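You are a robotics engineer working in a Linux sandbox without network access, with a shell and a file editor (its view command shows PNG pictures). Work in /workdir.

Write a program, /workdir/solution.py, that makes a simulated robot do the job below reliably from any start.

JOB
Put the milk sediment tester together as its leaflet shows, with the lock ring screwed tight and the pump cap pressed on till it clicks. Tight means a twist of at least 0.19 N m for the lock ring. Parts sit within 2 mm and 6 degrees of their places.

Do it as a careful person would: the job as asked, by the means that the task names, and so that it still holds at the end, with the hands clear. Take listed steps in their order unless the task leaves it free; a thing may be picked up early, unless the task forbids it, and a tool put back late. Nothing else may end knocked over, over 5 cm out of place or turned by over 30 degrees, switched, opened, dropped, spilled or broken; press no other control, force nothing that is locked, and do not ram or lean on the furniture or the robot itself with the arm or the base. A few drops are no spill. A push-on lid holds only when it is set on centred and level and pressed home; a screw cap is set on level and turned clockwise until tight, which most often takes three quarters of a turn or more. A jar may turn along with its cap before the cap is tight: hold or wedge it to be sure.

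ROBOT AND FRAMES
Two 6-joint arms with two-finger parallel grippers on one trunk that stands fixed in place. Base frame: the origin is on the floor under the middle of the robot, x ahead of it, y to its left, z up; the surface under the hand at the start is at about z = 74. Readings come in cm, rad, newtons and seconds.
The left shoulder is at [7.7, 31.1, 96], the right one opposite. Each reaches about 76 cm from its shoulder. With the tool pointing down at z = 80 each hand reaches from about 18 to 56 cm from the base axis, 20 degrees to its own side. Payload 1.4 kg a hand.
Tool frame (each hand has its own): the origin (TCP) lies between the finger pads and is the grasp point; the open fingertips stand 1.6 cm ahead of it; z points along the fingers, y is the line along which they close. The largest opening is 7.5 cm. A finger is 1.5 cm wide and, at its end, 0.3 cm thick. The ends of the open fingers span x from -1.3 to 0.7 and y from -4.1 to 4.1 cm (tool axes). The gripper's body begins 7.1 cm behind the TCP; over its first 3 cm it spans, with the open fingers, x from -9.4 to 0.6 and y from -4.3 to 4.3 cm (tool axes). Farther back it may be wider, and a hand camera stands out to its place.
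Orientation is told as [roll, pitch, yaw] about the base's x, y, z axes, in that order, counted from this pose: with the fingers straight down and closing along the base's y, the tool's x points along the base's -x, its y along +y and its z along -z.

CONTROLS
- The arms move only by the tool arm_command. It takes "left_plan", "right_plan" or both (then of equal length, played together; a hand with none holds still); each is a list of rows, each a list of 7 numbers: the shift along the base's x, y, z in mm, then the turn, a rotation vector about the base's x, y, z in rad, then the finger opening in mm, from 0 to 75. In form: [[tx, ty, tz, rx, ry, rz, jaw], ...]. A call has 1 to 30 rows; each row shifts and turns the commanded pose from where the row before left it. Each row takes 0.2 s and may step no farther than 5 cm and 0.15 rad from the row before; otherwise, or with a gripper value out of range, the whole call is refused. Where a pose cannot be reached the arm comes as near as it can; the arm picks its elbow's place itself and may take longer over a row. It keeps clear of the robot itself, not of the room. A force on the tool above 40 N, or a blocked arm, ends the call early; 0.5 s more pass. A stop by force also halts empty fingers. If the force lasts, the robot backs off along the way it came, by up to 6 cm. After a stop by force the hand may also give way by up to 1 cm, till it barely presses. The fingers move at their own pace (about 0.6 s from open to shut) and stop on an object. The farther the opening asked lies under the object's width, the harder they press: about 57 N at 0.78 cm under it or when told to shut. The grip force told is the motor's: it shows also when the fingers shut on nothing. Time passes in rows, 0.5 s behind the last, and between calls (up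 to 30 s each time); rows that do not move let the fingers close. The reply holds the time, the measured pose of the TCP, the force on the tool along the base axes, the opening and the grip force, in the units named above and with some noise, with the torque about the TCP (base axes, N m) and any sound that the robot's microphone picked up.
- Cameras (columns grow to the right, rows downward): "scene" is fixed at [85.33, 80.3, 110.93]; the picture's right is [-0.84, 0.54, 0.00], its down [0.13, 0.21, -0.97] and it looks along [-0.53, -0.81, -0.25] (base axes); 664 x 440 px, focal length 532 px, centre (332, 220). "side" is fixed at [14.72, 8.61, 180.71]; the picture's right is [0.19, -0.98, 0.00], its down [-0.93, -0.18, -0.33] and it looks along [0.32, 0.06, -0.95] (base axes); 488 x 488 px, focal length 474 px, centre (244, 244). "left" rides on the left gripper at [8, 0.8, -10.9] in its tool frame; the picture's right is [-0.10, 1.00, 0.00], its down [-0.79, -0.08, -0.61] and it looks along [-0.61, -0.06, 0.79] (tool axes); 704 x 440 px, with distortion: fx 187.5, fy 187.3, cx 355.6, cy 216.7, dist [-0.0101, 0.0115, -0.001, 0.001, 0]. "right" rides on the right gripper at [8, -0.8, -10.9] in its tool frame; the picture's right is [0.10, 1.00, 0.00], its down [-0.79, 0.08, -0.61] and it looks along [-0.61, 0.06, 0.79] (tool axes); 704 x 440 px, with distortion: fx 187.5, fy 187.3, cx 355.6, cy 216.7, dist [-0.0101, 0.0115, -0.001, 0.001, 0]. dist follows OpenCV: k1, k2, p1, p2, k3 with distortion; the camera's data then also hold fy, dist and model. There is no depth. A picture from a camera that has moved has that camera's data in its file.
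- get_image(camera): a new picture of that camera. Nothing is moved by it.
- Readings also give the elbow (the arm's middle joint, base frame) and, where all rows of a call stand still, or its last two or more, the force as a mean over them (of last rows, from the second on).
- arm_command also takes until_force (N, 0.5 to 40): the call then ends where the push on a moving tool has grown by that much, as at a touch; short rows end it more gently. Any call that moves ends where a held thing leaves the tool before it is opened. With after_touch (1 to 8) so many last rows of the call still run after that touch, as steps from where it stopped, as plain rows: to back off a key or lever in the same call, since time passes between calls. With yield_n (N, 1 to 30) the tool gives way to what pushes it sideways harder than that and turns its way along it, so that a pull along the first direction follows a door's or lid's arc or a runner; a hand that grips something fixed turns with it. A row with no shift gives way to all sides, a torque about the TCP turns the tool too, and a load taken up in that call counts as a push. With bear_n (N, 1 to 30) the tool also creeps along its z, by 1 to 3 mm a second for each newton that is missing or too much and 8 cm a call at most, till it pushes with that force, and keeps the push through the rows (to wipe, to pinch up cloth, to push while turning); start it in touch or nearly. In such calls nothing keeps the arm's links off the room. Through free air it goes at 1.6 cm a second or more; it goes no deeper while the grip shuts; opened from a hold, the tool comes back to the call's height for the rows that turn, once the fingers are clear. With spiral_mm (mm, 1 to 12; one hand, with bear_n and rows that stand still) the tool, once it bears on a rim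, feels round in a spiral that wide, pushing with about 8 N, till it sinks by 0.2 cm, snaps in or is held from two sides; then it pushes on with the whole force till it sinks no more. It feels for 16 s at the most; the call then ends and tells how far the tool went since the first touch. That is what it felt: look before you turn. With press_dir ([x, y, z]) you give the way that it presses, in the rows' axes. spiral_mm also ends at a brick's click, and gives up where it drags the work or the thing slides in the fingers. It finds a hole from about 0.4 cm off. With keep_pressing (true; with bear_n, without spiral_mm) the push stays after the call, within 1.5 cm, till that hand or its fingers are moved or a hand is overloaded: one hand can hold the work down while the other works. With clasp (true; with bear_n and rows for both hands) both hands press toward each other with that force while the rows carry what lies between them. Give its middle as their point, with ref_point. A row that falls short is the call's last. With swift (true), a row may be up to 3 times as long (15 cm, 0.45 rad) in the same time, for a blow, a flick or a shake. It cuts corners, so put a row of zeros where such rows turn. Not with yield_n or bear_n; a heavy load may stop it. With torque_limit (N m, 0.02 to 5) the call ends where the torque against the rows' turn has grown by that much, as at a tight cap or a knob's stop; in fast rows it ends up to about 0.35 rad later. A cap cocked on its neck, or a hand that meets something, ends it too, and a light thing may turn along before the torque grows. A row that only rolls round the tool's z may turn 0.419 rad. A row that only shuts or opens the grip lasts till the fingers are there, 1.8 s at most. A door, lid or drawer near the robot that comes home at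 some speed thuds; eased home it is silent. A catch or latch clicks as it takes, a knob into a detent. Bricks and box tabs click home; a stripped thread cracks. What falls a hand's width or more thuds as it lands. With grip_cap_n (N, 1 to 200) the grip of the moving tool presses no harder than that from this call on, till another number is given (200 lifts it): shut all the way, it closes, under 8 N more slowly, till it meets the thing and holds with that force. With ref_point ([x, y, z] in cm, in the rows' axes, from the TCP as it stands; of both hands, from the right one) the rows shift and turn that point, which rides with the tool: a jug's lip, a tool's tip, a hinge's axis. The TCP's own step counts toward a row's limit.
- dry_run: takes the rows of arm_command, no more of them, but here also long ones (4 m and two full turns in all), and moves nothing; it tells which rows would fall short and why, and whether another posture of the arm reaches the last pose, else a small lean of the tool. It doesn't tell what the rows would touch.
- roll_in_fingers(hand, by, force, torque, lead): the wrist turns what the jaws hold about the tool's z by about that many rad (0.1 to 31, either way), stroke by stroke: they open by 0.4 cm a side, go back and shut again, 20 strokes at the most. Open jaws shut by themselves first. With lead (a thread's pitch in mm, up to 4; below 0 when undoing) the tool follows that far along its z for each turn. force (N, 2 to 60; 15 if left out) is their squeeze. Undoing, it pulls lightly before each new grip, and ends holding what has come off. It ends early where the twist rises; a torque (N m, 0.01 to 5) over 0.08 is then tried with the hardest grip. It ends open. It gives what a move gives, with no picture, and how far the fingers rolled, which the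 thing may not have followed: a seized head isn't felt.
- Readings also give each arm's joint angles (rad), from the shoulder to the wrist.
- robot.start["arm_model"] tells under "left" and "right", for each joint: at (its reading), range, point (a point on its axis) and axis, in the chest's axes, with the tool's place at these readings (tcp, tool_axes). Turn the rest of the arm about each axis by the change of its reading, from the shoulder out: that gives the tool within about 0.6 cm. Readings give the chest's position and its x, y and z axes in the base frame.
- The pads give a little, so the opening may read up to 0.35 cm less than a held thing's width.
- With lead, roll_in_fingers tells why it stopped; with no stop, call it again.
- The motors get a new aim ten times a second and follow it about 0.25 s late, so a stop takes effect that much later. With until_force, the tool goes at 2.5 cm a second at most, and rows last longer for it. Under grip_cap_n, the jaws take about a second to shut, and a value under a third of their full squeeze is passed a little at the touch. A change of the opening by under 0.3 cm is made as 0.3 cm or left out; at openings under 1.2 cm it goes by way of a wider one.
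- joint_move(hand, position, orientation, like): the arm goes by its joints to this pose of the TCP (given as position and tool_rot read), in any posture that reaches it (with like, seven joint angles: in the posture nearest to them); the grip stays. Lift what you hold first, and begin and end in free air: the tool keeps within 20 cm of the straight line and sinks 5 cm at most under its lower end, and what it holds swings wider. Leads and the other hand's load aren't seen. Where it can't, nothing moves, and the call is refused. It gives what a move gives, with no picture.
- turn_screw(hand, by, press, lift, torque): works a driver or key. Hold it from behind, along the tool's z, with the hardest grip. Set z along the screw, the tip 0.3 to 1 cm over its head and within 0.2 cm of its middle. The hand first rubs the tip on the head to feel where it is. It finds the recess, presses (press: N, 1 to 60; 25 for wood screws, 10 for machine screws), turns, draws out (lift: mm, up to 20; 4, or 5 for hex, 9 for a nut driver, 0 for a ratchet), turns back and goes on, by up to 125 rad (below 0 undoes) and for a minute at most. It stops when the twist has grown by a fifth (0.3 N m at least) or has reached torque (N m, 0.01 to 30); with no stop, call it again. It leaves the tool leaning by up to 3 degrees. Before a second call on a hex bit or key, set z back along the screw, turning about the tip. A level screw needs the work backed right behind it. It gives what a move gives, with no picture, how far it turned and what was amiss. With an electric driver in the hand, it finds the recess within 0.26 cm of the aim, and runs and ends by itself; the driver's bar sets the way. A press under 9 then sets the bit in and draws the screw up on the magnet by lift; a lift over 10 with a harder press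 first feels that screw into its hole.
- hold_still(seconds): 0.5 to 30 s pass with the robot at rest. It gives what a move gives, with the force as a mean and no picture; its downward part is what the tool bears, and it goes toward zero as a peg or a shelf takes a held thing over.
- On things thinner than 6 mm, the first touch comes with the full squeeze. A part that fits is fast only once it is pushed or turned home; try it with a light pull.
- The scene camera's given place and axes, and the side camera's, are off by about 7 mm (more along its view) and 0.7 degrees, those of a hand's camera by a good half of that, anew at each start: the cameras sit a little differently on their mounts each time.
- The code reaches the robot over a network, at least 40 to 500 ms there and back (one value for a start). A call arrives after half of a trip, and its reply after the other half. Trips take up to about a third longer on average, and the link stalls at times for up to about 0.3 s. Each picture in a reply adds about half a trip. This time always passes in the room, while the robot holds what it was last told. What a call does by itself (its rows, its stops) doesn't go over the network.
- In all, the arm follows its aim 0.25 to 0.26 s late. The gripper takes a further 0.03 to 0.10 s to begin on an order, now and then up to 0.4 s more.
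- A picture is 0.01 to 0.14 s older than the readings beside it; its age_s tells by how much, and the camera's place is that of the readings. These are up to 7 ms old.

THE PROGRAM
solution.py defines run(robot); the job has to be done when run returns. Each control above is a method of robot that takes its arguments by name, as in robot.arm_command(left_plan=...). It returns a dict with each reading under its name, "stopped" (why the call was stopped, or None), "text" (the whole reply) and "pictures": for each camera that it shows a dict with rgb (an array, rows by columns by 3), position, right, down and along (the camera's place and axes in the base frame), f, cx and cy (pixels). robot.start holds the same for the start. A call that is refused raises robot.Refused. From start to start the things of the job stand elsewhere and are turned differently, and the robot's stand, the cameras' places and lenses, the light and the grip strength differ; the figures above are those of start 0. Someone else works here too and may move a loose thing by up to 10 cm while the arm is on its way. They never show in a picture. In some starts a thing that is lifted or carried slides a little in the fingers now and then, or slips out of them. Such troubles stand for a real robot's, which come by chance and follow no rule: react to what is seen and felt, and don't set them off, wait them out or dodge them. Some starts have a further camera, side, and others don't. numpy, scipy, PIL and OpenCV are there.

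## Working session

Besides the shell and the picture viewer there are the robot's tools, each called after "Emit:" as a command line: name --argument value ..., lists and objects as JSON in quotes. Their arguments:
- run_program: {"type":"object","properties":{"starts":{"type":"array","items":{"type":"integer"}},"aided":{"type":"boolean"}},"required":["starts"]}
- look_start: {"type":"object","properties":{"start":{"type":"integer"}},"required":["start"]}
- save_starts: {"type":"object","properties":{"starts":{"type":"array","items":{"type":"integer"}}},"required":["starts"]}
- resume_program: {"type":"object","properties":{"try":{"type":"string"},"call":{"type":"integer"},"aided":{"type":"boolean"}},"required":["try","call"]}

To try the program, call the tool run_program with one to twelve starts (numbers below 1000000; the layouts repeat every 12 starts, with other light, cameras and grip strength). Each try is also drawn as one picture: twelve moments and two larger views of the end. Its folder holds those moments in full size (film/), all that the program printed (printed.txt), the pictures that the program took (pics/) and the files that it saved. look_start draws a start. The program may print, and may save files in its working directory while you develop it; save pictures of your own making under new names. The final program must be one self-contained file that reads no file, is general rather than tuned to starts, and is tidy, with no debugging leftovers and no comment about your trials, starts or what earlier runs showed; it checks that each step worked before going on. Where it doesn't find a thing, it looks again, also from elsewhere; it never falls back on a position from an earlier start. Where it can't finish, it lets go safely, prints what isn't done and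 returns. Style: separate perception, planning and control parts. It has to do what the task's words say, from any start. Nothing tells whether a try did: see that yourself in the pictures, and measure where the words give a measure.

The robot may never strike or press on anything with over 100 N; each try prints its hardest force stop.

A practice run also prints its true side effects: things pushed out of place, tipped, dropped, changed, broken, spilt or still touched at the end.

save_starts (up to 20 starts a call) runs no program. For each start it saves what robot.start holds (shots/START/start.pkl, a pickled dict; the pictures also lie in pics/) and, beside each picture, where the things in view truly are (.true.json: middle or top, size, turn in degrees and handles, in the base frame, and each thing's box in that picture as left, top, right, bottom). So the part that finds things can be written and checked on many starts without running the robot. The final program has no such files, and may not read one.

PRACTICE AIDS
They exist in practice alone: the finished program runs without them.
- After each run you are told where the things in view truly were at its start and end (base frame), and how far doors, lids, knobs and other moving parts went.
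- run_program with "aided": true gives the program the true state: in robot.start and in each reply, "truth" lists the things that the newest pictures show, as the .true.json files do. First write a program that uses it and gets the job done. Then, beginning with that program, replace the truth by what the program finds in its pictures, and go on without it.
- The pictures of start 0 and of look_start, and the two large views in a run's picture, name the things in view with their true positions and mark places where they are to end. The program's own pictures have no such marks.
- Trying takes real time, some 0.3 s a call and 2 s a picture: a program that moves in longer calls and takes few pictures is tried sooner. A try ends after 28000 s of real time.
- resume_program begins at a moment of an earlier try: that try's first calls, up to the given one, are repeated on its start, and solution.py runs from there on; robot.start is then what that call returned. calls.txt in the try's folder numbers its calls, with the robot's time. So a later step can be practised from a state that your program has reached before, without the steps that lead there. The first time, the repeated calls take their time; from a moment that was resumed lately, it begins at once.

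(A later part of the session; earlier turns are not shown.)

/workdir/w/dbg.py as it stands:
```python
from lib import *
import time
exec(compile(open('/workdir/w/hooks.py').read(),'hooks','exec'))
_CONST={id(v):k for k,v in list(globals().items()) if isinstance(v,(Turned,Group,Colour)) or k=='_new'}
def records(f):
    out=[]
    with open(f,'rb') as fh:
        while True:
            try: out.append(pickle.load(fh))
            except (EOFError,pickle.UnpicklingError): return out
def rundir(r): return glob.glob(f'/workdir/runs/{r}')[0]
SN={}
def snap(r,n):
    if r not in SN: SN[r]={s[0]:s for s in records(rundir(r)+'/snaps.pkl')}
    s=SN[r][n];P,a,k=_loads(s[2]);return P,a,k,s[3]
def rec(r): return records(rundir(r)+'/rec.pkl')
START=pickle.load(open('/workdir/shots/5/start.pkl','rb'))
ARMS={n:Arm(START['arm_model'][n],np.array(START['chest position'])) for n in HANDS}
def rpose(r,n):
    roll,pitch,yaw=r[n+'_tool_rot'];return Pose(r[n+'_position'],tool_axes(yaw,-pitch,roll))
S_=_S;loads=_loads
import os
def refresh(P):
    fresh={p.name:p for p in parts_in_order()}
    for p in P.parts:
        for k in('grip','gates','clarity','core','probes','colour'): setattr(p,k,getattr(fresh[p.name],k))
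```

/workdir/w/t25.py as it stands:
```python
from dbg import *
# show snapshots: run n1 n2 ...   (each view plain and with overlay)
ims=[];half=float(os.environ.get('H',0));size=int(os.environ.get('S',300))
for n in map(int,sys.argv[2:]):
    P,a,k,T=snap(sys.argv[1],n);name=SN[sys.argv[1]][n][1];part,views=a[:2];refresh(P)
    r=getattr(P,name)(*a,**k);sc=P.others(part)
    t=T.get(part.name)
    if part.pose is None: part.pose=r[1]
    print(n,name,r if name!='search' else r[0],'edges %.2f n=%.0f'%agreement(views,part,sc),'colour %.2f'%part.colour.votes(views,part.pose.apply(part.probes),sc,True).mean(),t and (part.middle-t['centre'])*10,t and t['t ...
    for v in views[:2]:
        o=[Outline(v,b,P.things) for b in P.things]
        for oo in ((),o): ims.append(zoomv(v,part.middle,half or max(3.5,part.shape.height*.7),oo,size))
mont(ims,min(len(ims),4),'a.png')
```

```bash
cd /workdir/runs; cut -c1-170 031_start0/log.txt | sed -n 1,75p
```

```text
[46 71s] #1 calibrate [50.79 -1.51 73.99] True
[46 71s] #2 search filter pad 12 1.02 [54.9  14.43 76.08]  est-true [-1.1 -1.6 -1.2] tilt 3/0
[46 71s] #3 search seal ring 12 1.11 [42.56  3.12 74.01]  est-true [-0.3 -1.7  0.1] tilt 1/0
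[46 71s] #4 search lock ring 12 1.19 [ 38.83 -29.34  74.  ]  est-true [ 0.3 -0.5  0.5] tilt 0/0
[46 71s] #5 search pump cap 12 1.25 [ 46.14 -16.03  76.19]  est-true [ 0.9 -0.1 -1. ] tilt 88/89
[46 71s] #6 search drain insert 12 1.12 [59.02 19.75 73.97]  est-true [-1.7 -0.5  0.2] tilt 0/0
[46 71s] #7 search tester barrel 12 1.06 [34.61 -6.09 74.07]  est-true [ 0.2 -1.1  0.7] tilt 0/0
[46 71s] #8 search sieve disc 12 1.04 [59.37  9.42 76.14]  est-true [-0.5 -1.8 -0.6] tilt 2/0
[46 71s] ==== checkpoint drain
[46 71s] PLAN drain insert left hd -10 tilt 30 stage None
[52 97s] #9 track drain insert True 1.34  est-true [-1.4 -0.3  0.3] tilt 0/0
[55 101s] #10 track drain insert True 1.22  est-true [-0.9 -0.4  0.5] tilt 0/0
[58 104s] #11 track drain insert True 1.15  est-true [-0.5 -0.7  0.3] tilt 0/0
[60 108s] shut left 4.4
[62 110s] #12 held drain  1.03 off [ 79.3 212.  -36.8] tilt 1.4/1  est-true [-0.6 -1.2  0.6] tilt 1/1 in hand [ 1.33 -0.01  2.76]
[71 123s] #13 held drain  0.77 off [ 4.2  1.6 43.5] tilt 0.3/1 true off [ 5.1  4.1 43.5] in hand [ 1.35 -0.    2.69]
[74 126s] #14 held drain  0.78 off [ 0.5  0.2 43.8] tilt 0.8/1 true off [ 2.1  2.1 43.5] in hand [ 1.4  -0.01  2.63]
[82 134s] #15 held drain  0.85 off [-0.6 -0.6 16.5] tilt 1.4/1 true off [ 0.1  1.1 16.5] in hand [ 1.41 -0.02  2.64]
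[97 150s] #16 held drain  1.07 off [ 0.1 -0.5 -0.5] tilt 0.7/1 true off [1.1 1.1 0.5] in hand [1.37 0.   2.71]
[103 156s] #17 held drain  1.25 off [ 0.1 -0.1 -0.7] tilt 0.5/0 true off [ 1.1  1.1 -0.5] in hand [1.37 0.   2.71]
[103 156s] ==== checkpoint sieve
[103 156s] PLAN sieve disc left hd -20 tilt 32 stage None
[111 170s] #18 track sieve disc True 1.15  est-true [-1.5 -1.1  0.2] tilt 0/0
[114 173s] #19 track sieve disc True 1.22  est-true [-1.5 -1.5  0.2] tilt 0/0
[119 179s] #20 track sieve disc True 1.19  est-true [-1.7 -0.7  0. ] tilt 0/0
[129 190s] #21 track sieve disc True 1.19  est-true [-2.  -1.5  0.1] tilt 0/0
[131 194s] shut left 3.4
[133 196s] #22 held sieve  1.11 off [ 91.6 108.1 -34. ] tilt 3.0/1  est-true [ 6.2 -4.9 -4.1] tilt 3/1 in hand [-0.21 -0.05  2.89]
[142 208s] #23 held sieve  0.97 off [-4.7  6.8 36.4] tilt 3.1/4 true off [-3.9  9.1 37. ] in hand [ 0.33 -0.    2.12]
[145 210s] #24 held sieve  0.92 off [-1.2  0.2 35.2] tilt 0.3/0 true off [ 0.1  2.1 35. ] in hand [ 0.36 -0.01  2.07]
[155 220s] #25 held sieve  0.94 off [-4.2  5.5 -9.8] tilt 14.8/1 true off [1.1 1.1 7. ] in hand [1.83 0.1  3.16]
[158 222s] #26 held sieve  0.99 off [ -4.1   4.4 -10.5] tilt 14.6/0 true off [ 0.1  1.1 10. ] in hand [1.84 0.06 3.52]
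[162 227s] #27 held sieve  0.56 off [-1.5  0.8 -1.4] tilt 18.8/15 true off [-0.9  3.1 32. ] in hand [2.79 0.07 4.34]
[166 231s] #28 held sieve  0.77 off [-0.5  7.4 -8.1] tilt 5.2/34 true off [-6.9 11.1 45. ] in hand [4.92 0.53 4.79]
[170 236s] #29 held sieve  0.59 off [ 1.   0.7 -3.2] tilt 5.5/39 true off [-10.9   7.1  66. ] in hand [6.58 0.66 5.56]
[173 238s] #30 held sieve  0.69 off [ 3.8 -2.5 -4.5] tilt 6.3/44 true off [-16.9   9.1  82. ] in hand [8.29 0.69 6.43]
[176 242s] sieve disc: it can't be lined up
[176 242s] ==== checkpoint sieve
[183 257s] #31 held sieve  1.02 off [-257.7  -35.9  -40. ] tilt 6.2/43  est-true [  3.3 -20.5 -69.2] tilt 6/43 in hand [7.93 0.54 4.49]
[185 260s] #32 held sieve  0.77 off [-256.   -45.6  -68. ] tilt 5.5/43  est-true [  1.7 -26.2 -68.2] tilt 6/43 in hand [7.76 0.5  5.11]
[189 266s] PLAN sieve disc left hd -70 tilt 26 stage None
[195 275s] #33 track sieve disc False -0.10  est-true [ 6.2 22.1  0. ] tilt 6/0
[196 277s] sieve disc: it is no longer where it was seen
[196 277s] ==== checkpoint sieve
[205 295s] #34 search sieve disc 2 1.14 [24.44 -8.62 74.3 ]  est-true [-1.6 -3.3  3. ] tilt 1/0
[205 295s] ==== checkpoint sieve
[205 295s] PLAN sieve disc left hd -62 tilt 29 stage None
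[211 307s] #35 track sieve disc True 1.19  est-true [-3.1  0.9  6.5] tilt 0/0
[214 311s] #36 track sieve disc True 1.18  est-true [-3.8  2.   6.5] tilt 0/0
[221 319s] #37 track sieve disc True 1.03  est-true [-1.6 -4.   0.4] tilt 0/0
[227 325s] #38 track sieve disc True 0.95  est-true [-1.4 -4.3  0.3] tilt 0/0
[229 329s] shut left 3.4
[231 332s] #39 held sieve  1.20 off [-264.   -68.8  -52.9] tilt 0.4/0  est-true [-1.1 -4.9  2. ] tilt 0/0 in hand [0.5  0.   2.13]
[232 335s] STOP stopped in row 6 (left hand): the held thing left the tool; the commanded pose is now the 
[232 335s] sieve disc: it slipped out of the fingers
[232 335s] ==== checkpoint sieve
[245 358s] #40 search sieve disc 2 1.16 [24.41 -8.63 74.07]  est-true [ 0.  -2.5  0.7] tilt 2/0
[245 358s] ==== checkpoint sieve
[245 358s] PLAN sieve disc left hd -60 tilt 29 stage None
[251 370s] #41 track sieve disc True 1.19  est-true [-3.1  0.9  6.6] tilt 0/0
[254 374s] #42 track sieve disc True 1.20  est-true [-1.9  1.5  6.5] tilt 0/0
[258 378s] #43 track sieve disc True 1.06  est-true [-4.7  4.   6.5] tilt 0/0
[263 383s] #44 track sieve disc True 1.10  est-true [-1.3 -3.5  0.4] tilt 0/0
[268 388s] #45 track sieve disc True 1.07  est-true [-1.4 -3.9  0.5] tilt 0/0
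[270 392s] shut left 3.4
[272 395s] #46 held sieve  0.80 off [-264.8  -70.7  -51.7] tilt 0.1/1  est-true [ 0.1 -5.7  2.2] tilt 0/1 in hand [0.61 0.   2.19]
[281 408s] #47 held sieve  0.98 off [-6.2 -3.  35.3] tilt 0.4/1 true off [-4.9 -0.9 35. ] in hand [ 0.94 -0.01  1.89]
[284 410s] #48 held sieve  0.92 off [ 0.2  0.1 36. ] tilt 0.2/0 true off [ 1.1  2.1 36. ] in hand [ 0.94 -0.    1.9 ]
[292 418s] #49 held sieve  0.77 off [ 1.  -0.   8.3] tilt 0.7/0 true off [2.1 2.1 9. ] in hand [ 0.94 -0.01  1.9 ]
[301 427s] #50 held sieve  0.90 off [ 0.6 -0.1 -0.3] tilt 0.9/0 true off [2.1 1.1 0. ] in hand [ 0.95 -0.01  1.93]
[307 434s] #51 held sieve  0.97 off [ 1.  -0.1  0. ] tilt 0.5/0 true off [2.1 1.1 0. ] in hand [ 0.95 -0.01  1.93]
[307 434s] ==== checkpoint seal
[307 434s] PLAN seal ring left hd -30 tilt 30 stage None
[314 446s] #52 track seal ring True 1.15  est-true [-0.5 -2.1 -0. ] tilt 0/0
[317 450s] #53 track seal ring True 1.12  est-true [-0.4 -2.2  0.1] tilt 0/0
```

```bash
cd /workdir/runs; cut -c1-170 031_start4/log.txt | grep -v "no way\|checkpoint pump" | tail -40; grep search 031_start4/log.txt
```

```text
[650 796s] shut right 5.71
[652 798s] #105 held lock r 0.91 off [ -27.8 -254.3  -37.2] tilt 1.2/1  est-true [2.9 1.2 0.4] tilt 1/1 in hand [3.17 0.   2.92]
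[662 814s] #106 held lock r 0.93 off [ -0.8   0.4 159.6] tilt 1.0/1 true off [ -2.   1. 160.] in hand [3.18 0.   2.99]
[669 822s] #107 held lock r 0.87 off [  0.1   0.9 135. ] tilt 0.1/0 true off [ -1.   1. 136.] in hand [3.16 0.02 2.98]
[680 834s] #108 held lock r 0.82 off [  1.1   0.6 115.4] tilt 0.6/0 true off [  0.   1. 116.] in hand [ 3.13 -0.01  3.  ]
[682 834s] #109 held lock r 0.82 off [  1.    0.7 115.4] tilt 0.7/0 true off [  0.   1. 116.] in hand [3.13 0.   2.99]
[689 843s] #110 held lock r 0.89 off [ 0.5  0.  93.7] tilt 0.8/0 true off [ 0.  0. 94.] in hand [ 3.14 -0.01  2.97]
[699 854s] #111 held lock r 0.92 off [ 0.9  1.8 75.9] tilt 1.5/1 true off [ 0.  2. 76.] in hand [ 3.11 -0.01  2.98]
[701 854s] #112 held lock r 0.92 off [ 0.9  1.7 75.8] tilt 1.6/1 true off [ 0.  2. 76.] in hand [ 3.11 -0.01  2.97]
[710 865s] #113 held lock r 0.91 off [-0.   0.7 42.9] tilt 1.2/1 true off [-1.  1. 43.] in hand [3.12 0.   2.97]
[719 875s] #114 held lock r 0.92 off [ 1.2  0.4 28.3] tilt 1.4/1 true off [ 0.  0. 28.] in hand [ 3.12 -0.02  2.97]
[721 875s] #115 held lock r 0.93 off [ 1.1  0.4 28.3] tilt 1.3/1 true off [ 0.  0. 28.] in hand [ 3.12 -0.01  2.97]
[727 882s] #116 held lock r 0.91 off [ 0.4  0.4 12.5] tilt 0.3/1 true off [ 0.  0. 13.] in hand [ 3.16 -0.01  2.98]
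[733 888s] #117 held lock r 0.92 off [0.5 0.1 5.8] tilt 0.6/0 true off [0. 0. 6.] in hand [ 3.19 -0.02  2.97]
[739 895s] #118 held lock r 0.87 off [0.6 0.3 5.9] tilt 0.1/0 true off [0. 0. 6.] in hand [ 3.19 -0.02  2.97]
[739 895s] ==== checkpoint lockF
[750 917s] shut left 5.69 ring 6.42
[759 937s] shut left 5.78 ring 6.49
[768 956s] shut left 5.72 ring 6.46
[777 974s] shut left 5.62 ring 6.43
[786 993s] shut left 5.75 ring 6.36
[795 1012s] shut left 5.76 ring 6.31
[804 1031s] shut left 5.64 ring 6.26
[813 1050s] shut left 5.72 ring 6.20
[822 1069s] shut left 5.77 ring 6.15
[831 1088s] shut left 5.66 ring 6.08
[840 1107s] shut left 5.71 ring 6.05
[841 1114s] STOP stopped in row 21 (left hand): the torque grew by the amount asked; the commanded pose is 
[849 1128s] shut left 5.69 ring 5.99
[851 1130s] wind_up True need 0.48 got 0.78
[854 1135s] PLAN pump cap left hd -11 tilt 44 stage [40.35 14.37 76.42]
[861 1150s] #119 track pump cap True 1.10  est-true [ 2.1  0.3 -1.3] tilt 89/89
[864 1154s] #120 track pump cap True 0.89  est-true [ 2.3  0.3 -0.4] tilt 89/89
[878 1172s] #121 track pump cap True 0.52  est-true [ 0.7 -2.5 -1.5] tilt 89/89
[892 1188s] #122 track pump cap False 0.25  est-true [ 0.7 -2.5 -1.5] tilt 89/89
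[893 1191s] pump cap: it is no longer where it was seen
[905 1219s] #123 search pump cap 2 0.98 [58.64 -6.11 76.24]  est-true [-0.2 -0.5 -1.3] tilt 90/89
[906 1254s] Not done: pump cap
[906 1254s] TRUE off drai [0 0 0] siev [0 0 0] seal [0 0 0] filt [0 0 0] test [-1  1  0] lock [0 0 0] pump [ 106   31 -196]
[906 1254s] END real 596s cpu 126s stack 6
[46 74s] #2 search filter pad 12 1.03 [43.04  4.03 76.15]  est-true [ 0.4  0.3 -0.5] tilt 1/0
[46 74s] #3 search seal ring 12 1.11 [41.16 -5.48 74.  ]  est-true [0.6 0.2 0. ] tilt 0/0
[46 74s] #4 search lock ring 12 1.08 [ 49.71 -35.41  74.  ]  est-true [0.2 1.8 0.5] tilt 0/0
[46 74s] #5 search pump cap 12 1.08 [58.57 -6.09 76.3 ]  est-true [-0.7  1.  -0.1] tilt 89/89
[46 74s] #6 search drain insert 12 1.13 [47.54 17.68 73.98]  est-true [ 0.1 -0.1  0.3] tilt 2/0
[46 74s] #7 search tester barrel 12 1.24 [ 43.66 -15.7   74.01]  est-true [0.5 1.  0.1] tilt 0/0
[46 74s] #8 search sieve disc 12 1.05 [50.26  4.19 76.21]  est-true [ 0.4 -0.1  0.1] tilt 3/0
[905 1219s] #123 search pump cap 2 0.98 [58.64 -6.11 76.24]  est-true [-0.2 -0.5 -1.3] tilt 90/89
```

```bash
cd /workdir/w; export OMP_NUM_THREADS=1 OPENBLAS_NUM_THREADS=1; S=380 python3 t25.py 031_start4 119 120 121 122; cat t30.py; python3 t30.py 031_start4 left 860 893
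```

```text
119 track True edges 0.68 n=116 colour 0.34 [ 2.15  0.27 -1.27] 89
120 track True edges 0.71 n=126 colour 0.19 [ 2.3   0.28 -0.35] 89
121 track True edges 0.72 n=115 colour 0.06 [ 0.69 -2.47 -1.47] 89
122 track False edges 0.25 n=115 colour 0.14 [ 0.69 -2.47 -1.47] 89
from dbg import *
R=rec(sys.argv[1]);h=sys.argv[2];a,b=int(sys.argv[3]),int(sys.argv[4]);arm=ARMS[h];p0=None
for n,name,k,r in R:
    if h+'_position' not in r or not a<=n<=b: continue
    p=rpose(r,h);p0=p0 or p;d=p.minus(p0);rows=np.array(k.get(h+'_plan',np.zeros((1,7))));s=rows[:,:6].sum(0)
    print(n,name[:4],'%.1f'%r['time'],len(rows),'cmd',s[:3].round(0),np.degrees(s[3:]).round(0),'at',(d[:3]*10).round(1),np.degrees(d[3:]).round(1),'F',r[h+'_wrist_force'],'T',r[h+'_ft_torque'],r[h+'_opening'],(r['stopped'] or '')[:60])
860 hold 1150.2 1 cmd [0. 0. 0.] [0. 0. 0.] at [0. 0. 0.] [0. 0. 0.] F [-2.7, 1.6, 0.2] T [0.03, 0.04, 0.02] 6.29 
862 arm_ 1153.1 8 cmd [ 14. -11. -33.] [-0. -0. -0.] at [ 15.3 -10.8 -31.7] [-0.5 -0.5 -0.1] F [-2.7, 1.9, 1.2] T [-0.02, -0.04, 0.0] 6.29 
863 hold 1154.2 1 cmd [0. 0. 0.] [0. 0. 0.] at [ 15.3 -10.8 -31.7] [-0.5 -0.6 -0.1] F [-2.9, 1.5, 0.4] T [0.01, -0.01, 0.0] 6.29 
865 arm_ 1156.9 7 cmd [  5.  -8. -24.] [ 0. -0. -0.] at [ 22.2 -18.5 -52.5] [-0.7 -0.7 -0.1] F [-4.1, 2.8, 0.9] T [0.03, 0.01, -0.02] 6.29 
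866 arm_ 1158.1 3 cmd [-3. -2. -3.] [0. 0. 0.] at [ 22.5 -19.  -52.7] [-0.8 -0.7  0. ] F [1.3, -0.4, 2.8] T [0.16, 0.1, 0.01] 6.29 
867 arm_ 1159.4 3 cmd [-3. -1. -2.] [0. 0. 0.] at [ 22.  -19.1 -52.8] [-0.8 -1.3  0.2] F [1.9, 0.6, 2.5] T [0.17, 0.03, 0.01] 6.29 
868 arm_ 1160.6 3 cmd [-2. -1. -2.] [ 1.  1. -1.] at [ 21.5 -19.9 -53. ] [-0.1 -1.3  0.2] F [-3.0, 3.6, 1.3] T [0.04, 0.07, 0.0] 6.29 
869 arm_ 1161.9 3 cmd [-2. -0. -2.] [0. 0. 0.] at [ 21.6 -20.2 -53.1] [-0.1 -1.4  0.2] F [1.4, 0.9, 3.2] T [0.18, 0.07, 0.08] 6.29 
870 arm_ 1163.1 3 cmd [-2. -0. -2.] [-0.  1. -1.] at [ 21.3 -20.1 -53.4] [ 0.  -1.3 -0. ] F [-2.5, 3.5, 4.4] T [0.12, 0.03, 0.07] 6.29 
871 arm_ 1164.3 3 cmd [-2. -0. -2.] [0. 0. 0.] at [ 21.3 -20.3 -53.5] [-0.1 -1.4 -0.1] F [2.3, 1.2, 4.1] T [0.26, 0.01, 0.1] 6.29 
872 arm_ 1165.6 3 cmd [-2. -0. -2.] [-0.  1. -0.] at [ 21.1 -20.2 -53.4] [-0.2 -1.5 -0.1] F [1.8, -0.8, 4.3] T [0.26, 0.02, 0.09] 6.29 
873 arm_ 1166.8 3 cmd [-2. -0. -2.] [-0.  1. -0.] at [ 21.1 -19.9 -53.6] [-0.4 -1.1 -0.4] F [-2.7, 3.4, 3.4] T [0.14, -0.04, 0.05] 6.29 
874 arm_ 1168.0 3 cmd [-1.  1. -2.] [0. 0. 0.] at [ 21.1 -20.  -53.7] [-0.5 -1.2 -0.4] F [-1.2, 3.2, 4.7] T [0.17, -0.02, 0.07] 6.29 
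875 arm_ 1169.3 3 cmd [-1.  1. -1.] [0. 0. 0.] at [ 21.2 -20.  -53.8] [-0.5 -1.2 -0.4] F [0.8, 0.7, 6.2] T [0.29, -0.02, 0.13] 6.29 
876 arm_ 1170.5 3 cmd [-1.  1. -1.] [0. 0. 0.] at [ 21.1 -19.9 -53.9] [-0.6 -1.3 -0.4] F [1.7, 1.5, 5.9] T [0.31, -0.01, 0.14] 6.28 
877 hold 1171.7 1 cmd [0. 0. 0.] [0. 0. 0.] at [ 21.1 -19.9 -53.9] [-0.6 -1.3 -0.4] F [1.5, 0.0, 5.6] T [0.28, 0.0, 0.19] 6.28 
879 arm_ 1173.5 3 cmd [-2. -2. -2.] [ 0.  1. -0.] at [ 20.7 -20.1 -53.9] [-0.7 -1.2 -0.4] F [-2.0, 2.8, 4.0] T [0.17, -0.02, -0.03] 6.29 
880 arm_ 1174.8 3 cmd [-2. -2. -2.] [ 0.  1. -0.] at [ 20.5 -20.5 -54. ] [-0.4 -0.8 -0.4] F [-2.6, 4.9, 4.5] T [0.18, -0.07, 0.03] 6.29 
881 arm_ 1176.0 3 cmd [-2. -2. -2.] [0. 0. 0.] at [ 20.5 -20.8 -54.2] [-0.4 -0.9 -0.3] F [-0.3, 3.7, 5.5] T [0.21, 0.01, 0.01] 6.29 
882 arm_ 1177.2 3 cmd [-2. -1. -2.] [0. 0. 0.] at [ 20.5 -21.1 -54.6] [-0.3 -0.9 -0.2] F [1.4, 2.5, 7.1] T [0.33, 0.0, 0.04] 6.29 
883 arm_ 1178.5 3 cmd [-2. -1. -2.] [0. 0. 0.] at [ 20.2 -21.4 -54.7] [-0.3 -1.3  0.1] F [1.6, 3.6, 7.1] T [0.33, 0.02, 0.08] 6.29 
884 arm_ 1179.7 3 cmd [-2. -1. -2.] [ 0.  1. -1.] at [ 20.2 -21.6 -54.9] [ 0.3 -0.9 -0.1] F [-2.1, 4.9, 7.5] T [0.24, -0.04, 0.04] 6.3 
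885 arm_ 1181.0 3 cmd [-2. -1. -2.] [0. 0. 0.] at [ 20.2 -22.1 -55. ] [ 0.4 -0.9 -0. ] F [0.7, 5.1, 7.6] T [0.32, 0.03, 0.04] 6.3 
886 arm_ 1182.2 3 cmd [-2. -1. -2.] [0. 0. 0.] at [ 20.1 -22.2 -55.2] [ 0.4 -1.1  0.1] F [2.8, 4.3, 9.4] T [0.42, 0.04, 0.08] 6.3 
887 arm_ 1183.5 3 cmd [-2. -1. -1.] [-0.  1. -1.] at [ 19.7 -22.1 -55.2] [ 0.3 -1.4 -0.2] F [0.9, 5.0, 7.9] T [0.43, 0.0, 0.09] 6.3 
888 arm_ 1184.7 3 cmd [-2. -1. -1.] [-0.  1. -1.] at [ 19.6 -22.2 -55.3] [ 0.3 -1.2 -0.3] F [-0.9, 4.8, 8.6] T [0.4, -0.02, 0.11] 6.3 
889 arm_ 1185.9 3 cmd [-2. -1. -1.] [-1.  1. -0.] at [ 19.5 -21.9 -55. ] [-0.5 -0.6 -0.9] F [-2.5, 5.3, 8.2] T [0.37, -0.08, 0.09] 6.3 
890 arm_ 1187.2 3 cmd [-0.  1. -1.] [0. 0. 0.] at [ 19.6 -21.9 -55. ] [-0.5 -0.5 -0.9] F [0.5, 5.5, 8.9] T [0.46, -0.01, 0.15] 6.3 
891 hold 1188.3 1 cmd [0. 0. 0.] [0. 0. 0.] at [ 19.6 -21.9 -55. ] [-0.5 -0.5 -0.9] F [0.1, 5.1, 9.0] T [0.46, 0.0, 0.12] 6.3 
893 arm_ 1191.3 9 cmd [-17.  16.  55.] [ 0. -0.  0.] at [-14.3  -9.2 -42.2] [-0.6  3.2 -2. ] F [6.0, 0.2, -2.1] T [-0.11, -0.03, 0.03] 6.26 
```

View /workdir/w/a.png

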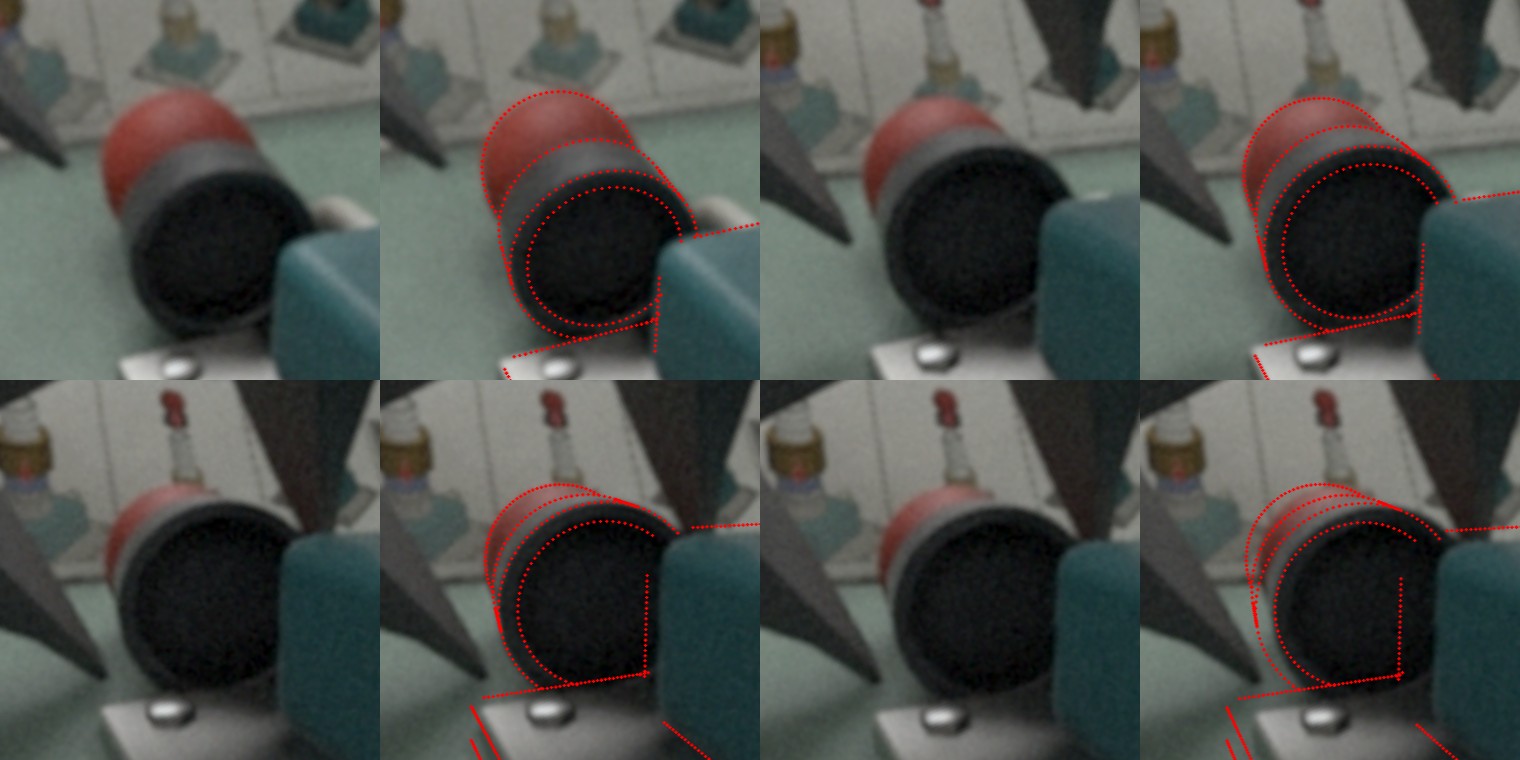

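View /workdir/runs/031_start4/film.png

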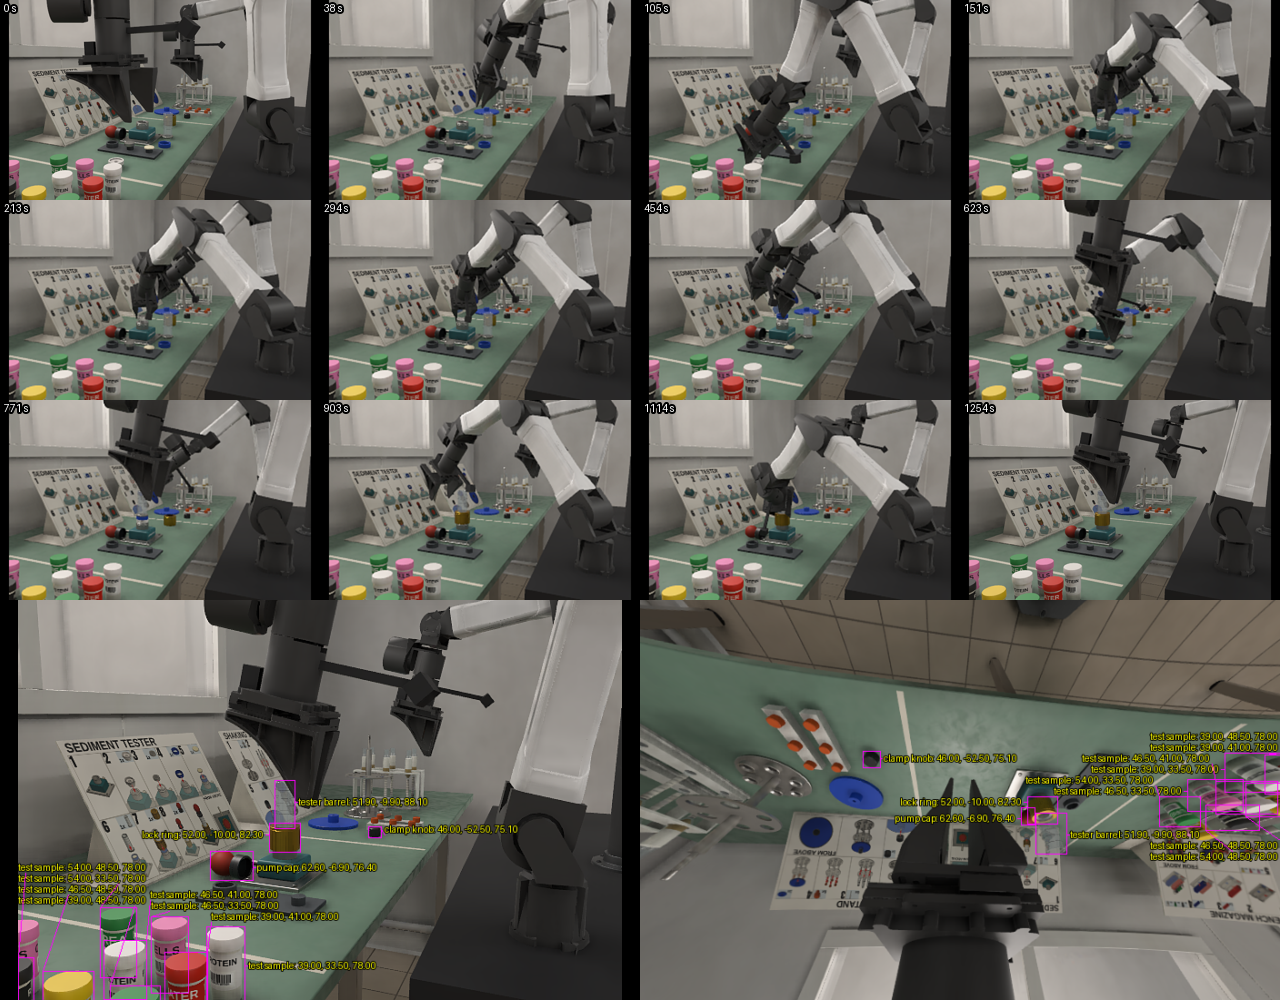

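```bash
cd /workdir/runs; cut -c1-150 031_start3/log.txt | sed -n '/checkpoint sieve/,/checkpoint seal/p' | head -70
```

```text
[240 317s] ==== checkpoint sieve
[240 317s] PLAN sieve disc right hd 40 tilt 37 stage None
[247 331s] #38 track sieve disc True 1.16  est-true [1.3 4.3 0.2] tilt 0/0
[250 335s] #39 track sieve disc True 1.14  est-true [1.4 4.6 0.3] tilt 0/0
[254 340s] #40 track sieve disc True 1.12  est-true [0.7 5.2 0.4] tilt 0/0
[257 343s] #41 track sieve disc True 1.09  est-true [0.5 5.2 0.4] tilt 0/0
[264 351s] #42 track sieve disc True 1.07  est-true [0.9 5.6 0.3] tilt 0/0
[267 357s] shut right 3.38
[269 359s] #43 held sieve  1.08 off [-27.8 138.5 -29.3] tilt 0.3/0  est-true [ 1.2  4.7 -0.7] tilt 0/0 in hand [0.64 0.   2.05]
[277 370s] #44 held sieve  0.86 off [ 0.2 -2.3 39.4] tilt 1.8/1 true off [-1. -2. 39.] in hand [0.76 0.01 1.79]
[282 376s] #45 held sieve  0.88 off [ 2.7  0.2 39.6] tilt 0.4/1 true off [ 2.  1. 39.] in hand [0.76 0.01 1.79]
[291 386s] #46 held sieve  0.74 off [1.6 0.8 5.8] tilt 0.2/1 true off [1. 1. 6.] in hand [ 0.75 -0.01  1.78]
[305 403s] #47 held sieve  0.99 off [2.  0.6 2.4] tilt 2.2/1 true off [1. 1. 2.] in hand [ 0.74 -0.    1.79]
[308 406s] #48 held sieve  0.92 off [-0.6 -0.6  3.4] tilt 1.1/0 true off [-1. -1.  3.] in hand [0.75 0.03 1.8 ]
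[315 413s] #49 held sieve  0.67 off [ 3.3 -1.1 13.9] tilt 0.7/1 true off [ 3. -1. 14.] in hand [0.75 0.02 1.78]
[319 417s] #50 held sieve  0.78 off [2.1 0.1 7.7] tilt 0.6/1 true off [2. 1. 8.] in hand [0.75 0.02 1.79]
[328 428s] #51 held sieve  1.10 off [1.9 0.8 2.5] tilt 1.0/1 true off [1. 1. 3.] in hand [0.76 0.03 1.78]
[331 430s] #52 held sieve  0.98 off [ 0.7 -0.1  2.8] tilt 0.8/1 true off [0. 0. 3.] in hand [0.76 0.02 1.77]
[335 434s] #53 held sieve  0.70 off [ 0.2  1.  14.4] tilt 0.8/1 true off [ 0.  1. 14.] in hand [0.74 0.01 1.78]
[341 440s] #54 held sieve  0.78 off [ 1.7 -0.8  6.7] tilt 1.2/1 true off [1. 0. 6.] in hand [0.74 0.01 1.79]
[354 456s] #55 held sieve  1.03 off [3.6 0.3 2.8] tilt 7.3/6 true off [3. 1. 2.] in hand [ 0.71 -0.04  1.75]
[357 459s] #56 held sieve  0.89 off [-0.2 -0.7  3.4] tilt 6.0/5 true off [-1. -1.  3.] in hand [0.69 0.   1.78]
[361 462s] #57 held sieve  0.79 off [-0.3  0.2 14.6] tilt 1.0/1 true off [-1.  1. 14.] in hand [ 0.69 -0.    1.79]
[366 468s] #58 held sieve  0.85 off [-0.7  0.2  4.5] tilt 1.1/2 true off [-1.  1.  4.] in hand [ 0.69 -0.02  1.78]
[378 482s] #59 held sieve  1.09 off [ 0.4 -1.   3.4] tilt 1.0/1 true off [ 0. -1.  3.] in hand [ 0.74 -0.    1.72]
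[381 484s] #60 held sieve  0.90 off [-1.1 -1.9  8.4] tilt 1.7/2 true off [-1. -1.  8.] in hand [ 0.73 -0.01  1.73]
[393 499s] #61 held sieve  0.99 off [ 1.1 -0.3  2.9] tilt 0.3/1 true off [1. 0. 3.] in hand [ 0.73 -0.    1.72]
[396 501s] #62 held sieve  0.86 off [-0.7 -1.3  5.8] tilt 0.7/1 true off [-1. -1.  6.] in hand [ 0.69 -0.    1.78]
[399 503s] #63 held sieve  0.78 off [-0.6 -0.4 11. ] tilt 0.4/1 true off [-1.  0. 11.] in hand [ 0.71 -0.01  1.76]
[404 508s] #64 held sieve  0.90 off [ 4.4  2.2 19.5] tilt 0.7/1 true off [ 4.  3. 19.] in hand [ 0.69 -0.    1.79]
[415 521s] #65 held sieve  1.04 off [1.6 1.  2.5] tilt 1.1/1 true off [1. 1. 3.] in hand [ 0.7  -0.    1.77]
[418 524s] #66 held sieve  0.98 off [-0.8 -0.2  4.1] tilt 0.3/0 true off [-1.  0.  4.] in hand [0.69 0.01 1.79]
[422 528s] #67 held sieve  0.82 off [ 1.9 -0.2 16.6] tilt 0.6/0 true off [ 1.  0. 16.] in hand [0.64 0.   1.84]
[427 532s] #68 held sieve  0.85 off [ 0.6 -1.   8. ] tilt 0.4/0 true off [0. 0. 8.] in hand [ 0.69 -0.01  1.78]
[437 544s] #69 held sieve  1.08 off [2.5 0.6 2.7] tilt 2.1/2 true off [2. 1. 3.] in hand [0.69 0.01 1.78]
[440 546s] #70 held sieve  1.02 off [-0.2 -1.   3.5] tilt 1.4/1 true off [-1. -1.  3.] in hand [0.67 0.   1.79]
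[444 550s] #71 held sieve  0.84 off [ 2.5  0.3 16.5] tilt 0.5/0 true off [ 2.  1. 16.] in hand [ 0.67 -0.01  1.8 ]
[447 553s] #72 held sieve  0.84 off [-0.7 -1.2  7.4] tilt 0.5/1 true off [-1. -1.  7.] in hand [ 0.69 -0.01  1.76]
[459 567s] #73 held sieve  1.06 off [2.3 0.7 2.8] tilt 1.2/1 true off [2. 1. 3.] in hand [0.68 0.   1.79]
[460 569s] sieve disc: it does not go in
[460 569s] ==== checkpoint sieve
[465 581s] #74 held sieve  1.30 off [-101.6 -178.4  -45.2] tilt 0.3/1  est-true [0.4 1.9 0.4] tilt 0/1 in hand [0.68 0.   1.79]
[467 583s] #75 held sieve  1.16 off [ -97.1 -180.6  -65.2] tilt 0.9/1  est-true [-0.2  1.7  0.3] tilt 1/1 in hand [0.68 0.   1.79]
[471 590s] PLAN sieve disc right hd 5 tilt 31 stage None
[476 596s] #76 track sieve disc True 1.22  est-true [0.3 1.7 0.2] tilt 0/0
[479 600s] #77 track sieve disc True 1.27  est-true [0.2 2.  0.2] tilt 0/0
[483 606s] #78 track sieve disc True 1.24  est-true [-0.5  2.4  0.1] tilt 0/0
[487 610s] #79 track sieve disc True 1.24  est-true [-0.5  2.5  0.1] tilt 0/0
[489 615s] shut right 3.38
[491 617s] #80 held sieve  1.17 off [-103.  -180.9  -50.3] tilt 0.7/1  est-true [0.  1.4 0.3] tilt 1/1 in hand [0.67 0.   2.03]
[499 628s] #81 held sieve  0.97 off [ 0.6 -2.6 28. ] tilt 0.2/0 true off [ 0. -2. 28.] in hand [0.54 0.01 2.06]
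[506 637s] #82 held sieve  0.84 off [4.1 3.3 4.7] tilt 1.2/0 true off [0. 1. 6.] in hand [0.28 0.05 2.42]
[509 639s] #83 held sieve  0.96 off [-2.9 -2.   2.9] tilt 4.7/5 true off [-2. -1.  2.] in hand [ 0.64 -0.    1.84]
[512 641s] #84 held sieve  0.98 off [-2.8 -1.7  5.9] tilt 4.9/5 true off [-4. -1.  6.] in hand [0.49 0.03 2.04]
[515 644s] #85 held sieve  0.87 off [ 0.8 -0.  16.3] tilt 0.1/1 true off [ 0.  0. 16.] in hand [0.51 0.02 2.01]
[521 650s] #86 held sieve  0.68 off [1.4 0.1 8.2] tilt 0.8/0 true off [0. 0. 8.] in hand [0.52 0.01 1.99]
[530 661s] #87 held sieve  0.94 off [2.1 0.4 2.3] tilt 2.8/2 true off [1. 1. 2.] in hand [ 0.53 -0.01  1.97]
[533 663s] #88 held sieve  0.93 off [-0.1 -0.6  2.8] tilt 1.8/1 true off [-1.  0.  3.] in hand [0.5  0.01 2.02]
[537 667s] #89 held sieve  0.69 off [ 1.  -1.  12.9] tilt 0.3/1 true off [ 0.  0. 13.] in hand [0.51 0.01 2.01]
[541 670s] #90 held sieve  0.69 off [ 0.2 -0.8  7.3] tilt 0.6/1 true off [-1.  0.  7.] in hand [0.52 0.01 2.01]
[552 683s] #91 held sieve  0.78 off [2.  1.7 1.3] tilt 0.3/1 true off [1. 1. 2.] in hand [0.49 0.01 2.05]
[555 686s] #92 held sieve  0.92 off [-0.4 -0.1  3.1] tilt 0.8/2 true off [-1.  0.  3.] in hand [0.51 0.01 2.02]
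[559 690s] #93 held sieve  0.78 off [ 0.9  0.2 13.7] tilt 0.4/1 true off [ 0.  1. 13.] in hand [0.5  0.01 2.02]
[564 695s] #94 held sieve  0.70 off [0.6 0.3 6.9] tilt 0.2/1 true off [0. 1. 7.] in hand [0.52 0.01 2.01]
[578 712s] #95 held sieve  0.90 off [1.4 0.4 2.2] tilt 5.8/8 true off [1. 0. 3.] in hand [0.56 0.09 1.96]
[581 714s] #96 held sieve  1.01 off [ 0.2 -1.2  4.1] tilt 8.2/7 true off [-1. -2.  4.] in hand [ 0.44 -0.02  1.98]
[585 719s] #97 held sieve  0.91 off [ 0.7 -1.5 14.5] tilt 0.8/1 true off [ 0. -1. 14.] in hand [ 0.44 -0.01  1.98]
[590 724s] #98 held sieve  0.91 off [ 0.9 -1.5  6.3] tilt 1.0/1 true off [ 0. -1.  6.] in hand [ 0.45 -0.01  1.97]
[600 735s] #99 held sieve  0.97 off [1.4 0.2 2.1] tilt 0.8/1 true off [1. 1. 2.] in hand [ 0.44 -0.01  1.98]
[606 742s] #100 held sieve  1.01 off [ 0.5 -0.6  0.4] tilt 0.7/0 true off [0. 0. 0.] in hand [ 0.44 -0.01  1.98]
```

```bash
cd /workdir/runs; cut -c1-150 031_start5/log.txt | sed -n '/checkpoint tester/,/checkpoint lock/p' | head -70; for i in 0 3 4 5; do grep checkpoint 031_start$i/log.txt | uniq | awk '{printf "%s%s ",$5,$1}'; echo; done
```

```text
[718 858s] ==== checkpoint tester
[718 858s] PLAN tester barrel right hd -2 tilt 45 stage None
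[724 871s] #121 track tester barrel True 1.33  est-true [-0.4 -1.4  1.6] tilt 0/0
[727 875s] #122 track tester barrel True 1.29  est-true [ 1.4  1.1 -2.7] tilt 0/0
[732 882s] #123 track tester barrel True 1.15  est-true [ 1.6  1.2 -2.5] tilt 0/0
[734 886s] shut right 3.68
[736 889s] #124 held tester 1.10 off [  28.  -253.8  -70.1] tilt 1.0/1  est-true [4.3 0.5 0.5] tilt 1/1 in hand [4.81 0.   5.83]
[746 905s] #125 held tester 1.03 off [ 0.6 -4.4 31.1] tilt 0.7/0 true off [-1. -4. 31.] in hand [5.04 0.03 5.71]
[749 908s] #126 held tester 1.03 off [ 1.2  0.  33.5] tilt 0.8/0 true off [ 0.  1. 33.] in hand [5.05 0.03 5.7 ]
[757 917s] #127 held tester 1.03 off [0.9 0.7 7.8] tilt 0.6/0 true off [-1.  1.  8.] in hand [5.05 0.02 5.71]
[767 929s] #128 held tester 1.03 off [2.2 0.9 0.7] tilt 0.3/0 true off [1. 2. 0.] in hand [ 5.14 -0.    5.61]
[770 931s] #129 held tester 1.04 off [-1.6 -0.8  1.2] tilt 0.8/1 true off [-2.  1.  1.] in hand [5.14 0.   5.62]
[774 935s] #130 held tester 1.05 off [ 1.1 -0.2 17.1] tilt 0.0/0 true off [ 0.  1. 17.] in hand [5.14 0.   5.6 ]
[780 942s] #131 held tester 1.05 off [ 0.7 -0.4  7.2] tilt 0.1/0 true off [-1.  1.  7.] in hand [ 5.14 -0.    5.61]
[792 956s] #132 held tester 1.02 off [-1.6 -1.2  0.9] tilt 1.0/1 true off [-2.  0.  1.] in hand [5.34 0.01 5.37]
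[795 958s] #133 held tester 1.02 off [-5.2 -2.9  4.2] tilt 1.9/2 true off [-5. -1.  4.] in hand [5.35 0.01 5.37]
[800 964s] #134 held tester 1.07 off [-0.3  0.6 13.8] tilt 0.2/0 true off [-2.  2. 14.] in hand [5.34 0.02 5.37]
[805 969s] #135 held tester 1.14 off [2.  0.8 8.9] tilt 0.6/1 true off [0. 2. 9.] in hand [5.34 0.02 5.37]
[820 987s] #136 held tester 1.13 off [-1.8 -1.6  0.9] tilt 0.6/1 true off [-4. -1.  1.] in hand [ 5.51 -0.02  5.16]
[823 990s] #137 held tester 1.14 off [-5.9 -3.   4.3] tilt 0.6/1 true off [-7. -2.  4.] in hand [ 5.49 -0.    5.16]
[827 994s] #138 held tester 1.08 off [ 0.2 -0.5 15.4] tilt 0.3/0 true off [-1.  1. 15.] in hand [ 5.49 -0.    5.14]
[832 999s] #139 held tester 1.12 off [1.3 0.2 7.1] tilt 0.4/0 true off [0. 1. 7.] in hand [ 5.49 -0.    5.16]
[842 1011s] #140 held tester 1.08 off [-2.  -0.4  1.2] tilt 1.3/1 true off [-4.  0.  1.] in hand [5.48 0.   5.17]
[845 1013s] #141 held tester 1.10 off [-5.5 -2.   4.6] tilt 0.5/0 true off [-7. -2.  4.] in hand [ 5.49 -0.    5.17]
[849 1017s] #142 held tester 1.10 off [ 0.2 -0.3 14.6] tilt 0.3/0 true off [ 0.  1. 14.] in hand [5.49 0.   5.15]
[854 1022s] #143 held tester 1.09 off [2.1 0.4 6.9] tilt 0.3/0 true off [1. 1. 7.] in hand [5.49 0.   5.16]
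[863 1033s] #144 held tester 1.07 off [ 3.6 -0.1  0.6] tilt 0.1/0 true off [3. 1. 0.] in hand [ 5.56 -0.01  5.06]
[866 1035s] #145 held tester 1.06 off [-1.  -2.2  1.1] tilt 1.3/1 true off [-1. -1.  1.] in hand [ 5.56 -0.01  5.06]
[869 1038s] #146 held tester 1.07 off [ 0.9 -2.3 15. ] tilt 1.4/1 true off [ 1. -1. 15.] in hand [ 5.57 -0.01  5.05]
[875 1045s] #147 held tester 1.15 off [ 1.5 -0.3  7.4] tilt 0.7/1 true off [0. 1. 7.] in hand [ 5.56 -0.01  5.06]
[882 1052s] #148 held tester 1.07 off [1.6 0.4 0.6] tilt 0.5/1 true off [0. 1. 0.] in hand [ 5.56 -0.    5.07]
[885 1055s] #149 held tester 1.10 off [-0.2 -0.4  0.8] tilt 0.7/1 true off [-1.  1.  1.] in hand [ 5.56 -0.01  5.07]
[889 1059s] #150 held tester 1.06 off [-0.3 -0.6 14.6] tilt 1.4/2 true off [-1.  1. 14.] in hand [ 5.56 -0.01  5.05]
[895 1066s] #151 held tester 1.13 off [1.7 0.4 8.1] tilt 1.0/1 true off [1. 2. 8.] in hand [ 5.56 -0.01  5.06]
[905 1077s] #152 held tester 1.10 off [3. 1. 1.] tilt 1.0/1 true off [2. 2. 1.] in hand [ 5.63 -0.01  4.98]
[908 1080s] #153 held tester 1.11 off [-1.8 -0.9  2.6] tilt 2.1/2 true off [-1.  1.  2.] in hand [ 5.63 -0.01  4.98]
[911 1083s] #154 held tester 1.10 off [-0.7  0.3 14.9] tilt 0.6/1 true off [-2.  2. 14.] in hand [ 5.64 -0.    4.96]
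[916 1088s] #155 held tester 1.16 off [ 0.5 -0.4  7.4] tilt 0.3/0 true off [-1.  1.  7.] in hand [ 5.63 -0.01  4.97]
[932 1107s] #156 held tester 1.11 off [2.9 0.5 1. ] tilt 0.8/1 true off [1. 1. 1.] in hand [ 5.71 -0.01  4.86]
[933 1110s] tester barrel: it does not go in
[933 1110s] ==== checkpoint tester
[938 1122s] #157 held tester 1.18 off [-137.1 -260.1  -59.7] tilt 0.8/1  est-true [ 1.6 -1.1 -0.1] tilt 1/1 in hand [ 5.71 -0.01  4.86]
[940 1125s] #158 held tester 1.29 off [-140.9 -259.7  -90. ] tilt 0.3/0  est-true [ 1.6 -0.7 -0.4] tilt 0/0 in hand [ 5.71 -0.01  4.86]
[944 1132s] PLAN tester barrel right hd -10 tilt 46 stage None
[950 1140s] #159 track tester barrel True 1.27  est-true [ 0.  -1.2  1.7] tilt 0/0
[953 1144s] #160 track tester barrel True 1.32  est-true [-0.5 -1.4  1.8] tilt 0/0
[956 1148s] #161 track tester barrel True 1.16  est-true [-0.3 -1.7  1.7] tilt 0/0
[958 1152s] shut right 3.75
[960 1154s] #162 held tester 1.40 off [-139.6 -261.5  -64.1] tilt 0.9/1  est-true [ 1.5 -1.3  1.5] tilt 1/1 in hand [4.87 0.   5.89]
[968 1166s] #163 held tester 1.04 off [ 3.3 -5.1 31.5] tilt 0.3/1 true off [ 1. -4. 31.] in hand [ 5.   -0.01  5.82]
[972 1171s] #164 held tester 1.09 off [ 1.4  0.6 31.8] tilt 0.2/0 true off [ 0.  1. 32.] in hand [ 5.   -0.01  5.82]
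[980 1180s] #165 held tester 1.05 off [0.6 1.3 7.9] tilt 0.1/0 true off [-1.  2.  8.] in hand [ 5.   -0.01  5.83]
[991 1193s] #166 held tester 1.04 off [ 3.  -0.4  0.6] tilt 0.1/0 true off [2. 0. 0.] in hand [ 5.   -0.01  5.82]
[994 1195s] #167 held tester 1.04 off [ 0.7 -1.5  2.8] tilt 0.7/1 true off [ 0. -1.  3.] in hand [ 5.   -0.01  5.83]
[998 1200s] #168 held tester 1.00 off [ 2.2 -2.2 15.8] tilt 0.2/0 true off [ 1. -1. 16.] in hand [ 5.01 -0.01  5.81]
[1004 1206s] #169 held tester 1.06 off [1.7 0.3 8.3] tilt 0.1/0 true off [1. 1. 8.] in hand [ 5.01 -0.01  5.81]
[1012 1215s] #170 held tester 1.03 off [2.5 0.5 0.6] tilt 0.2/0 true off [1. 1. 0.] in hand [ 5.03 -0.    5.81]
[1015 1218s] #171 held tester 1.00 off [1.1 0.  0.8] tilt 0.2/0 true off [0. 1. 1.] in hand [5.03 0.   5.81]
[1019 1222s] #172 held tester 1.01 off [ 1.3 -0.5 16.7] tilt 0.7/1 true off [ 1.  1. 16.] in hand [ 5.04 -0.    5.78]
[1025 1228s] #173 held tester 1.07 off [ 0.5 -0.6  7.3] tilt 0.7/1 true off [0. 1. 7.] in hand [ 5.03 -0.    5.79]
[1035 1240s] #174 held tester 1.06 off [3.7 0.8 0.7] tilt 0.3/0 true off [2. 2. 0.] in hand [5.06 0.   5.77]
[1038 1242s] #175 held tester 1.11 off [-2.1 -1.4  1. ] tilt 1.2/1 true off [-2.  0.  1.] in hand [5.07 0.01 5.75]
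[1041 1245s] #176 held tester 1.12 off [-1.6 -2.  13.6] tilt 0.6/1 true off [-2. -1. 13.] in hand [5.07 0.01 5.75]
[1048 1253s] #177 held tester 1.04 off [2.  0.4 6.9] tilt 0.3/0 true off [1. 2. 7.] in hand [5.07 0.01 5.75]
[1059 1266s] #178 held tester 1.03 off [-0.4  0.1  0.9] tilt 1.2/1 true off [-1.  1.  1.] in hand [5.23 0.03 5.59]
[1065 1273s] #179 held tester 1.08 off [-0.2  0.1  0.6] tilt 0.2/0 true off [-2.  1.  0.] in hand [5.23 0.03 5.59]
[1065 1273s] ==== checkpoint lock
drain[46 sieve[103 sieve[176 sieve[196 sieve[205 sieve[232 sieve[245 seal[307 filter[361 tester[456 lock[556 lockF[673 pump[796 pumpF[856 
drain[46 sieve[240 sieve[460 seal[606 filter[692 tester[759 lock[944 lockF[1062 pump[1191 pumpF[1258 
drain[46 sieve[244 seal[324 filter[510 tester[573 lock[629 lockF[739 pump[854 pump[893 pump[905 
drain[46 sieve[216 seal[412 filter[510 tester[718 tester[933 lock[1065 lockF[1179 pump[1296 pumpF[1351 
```

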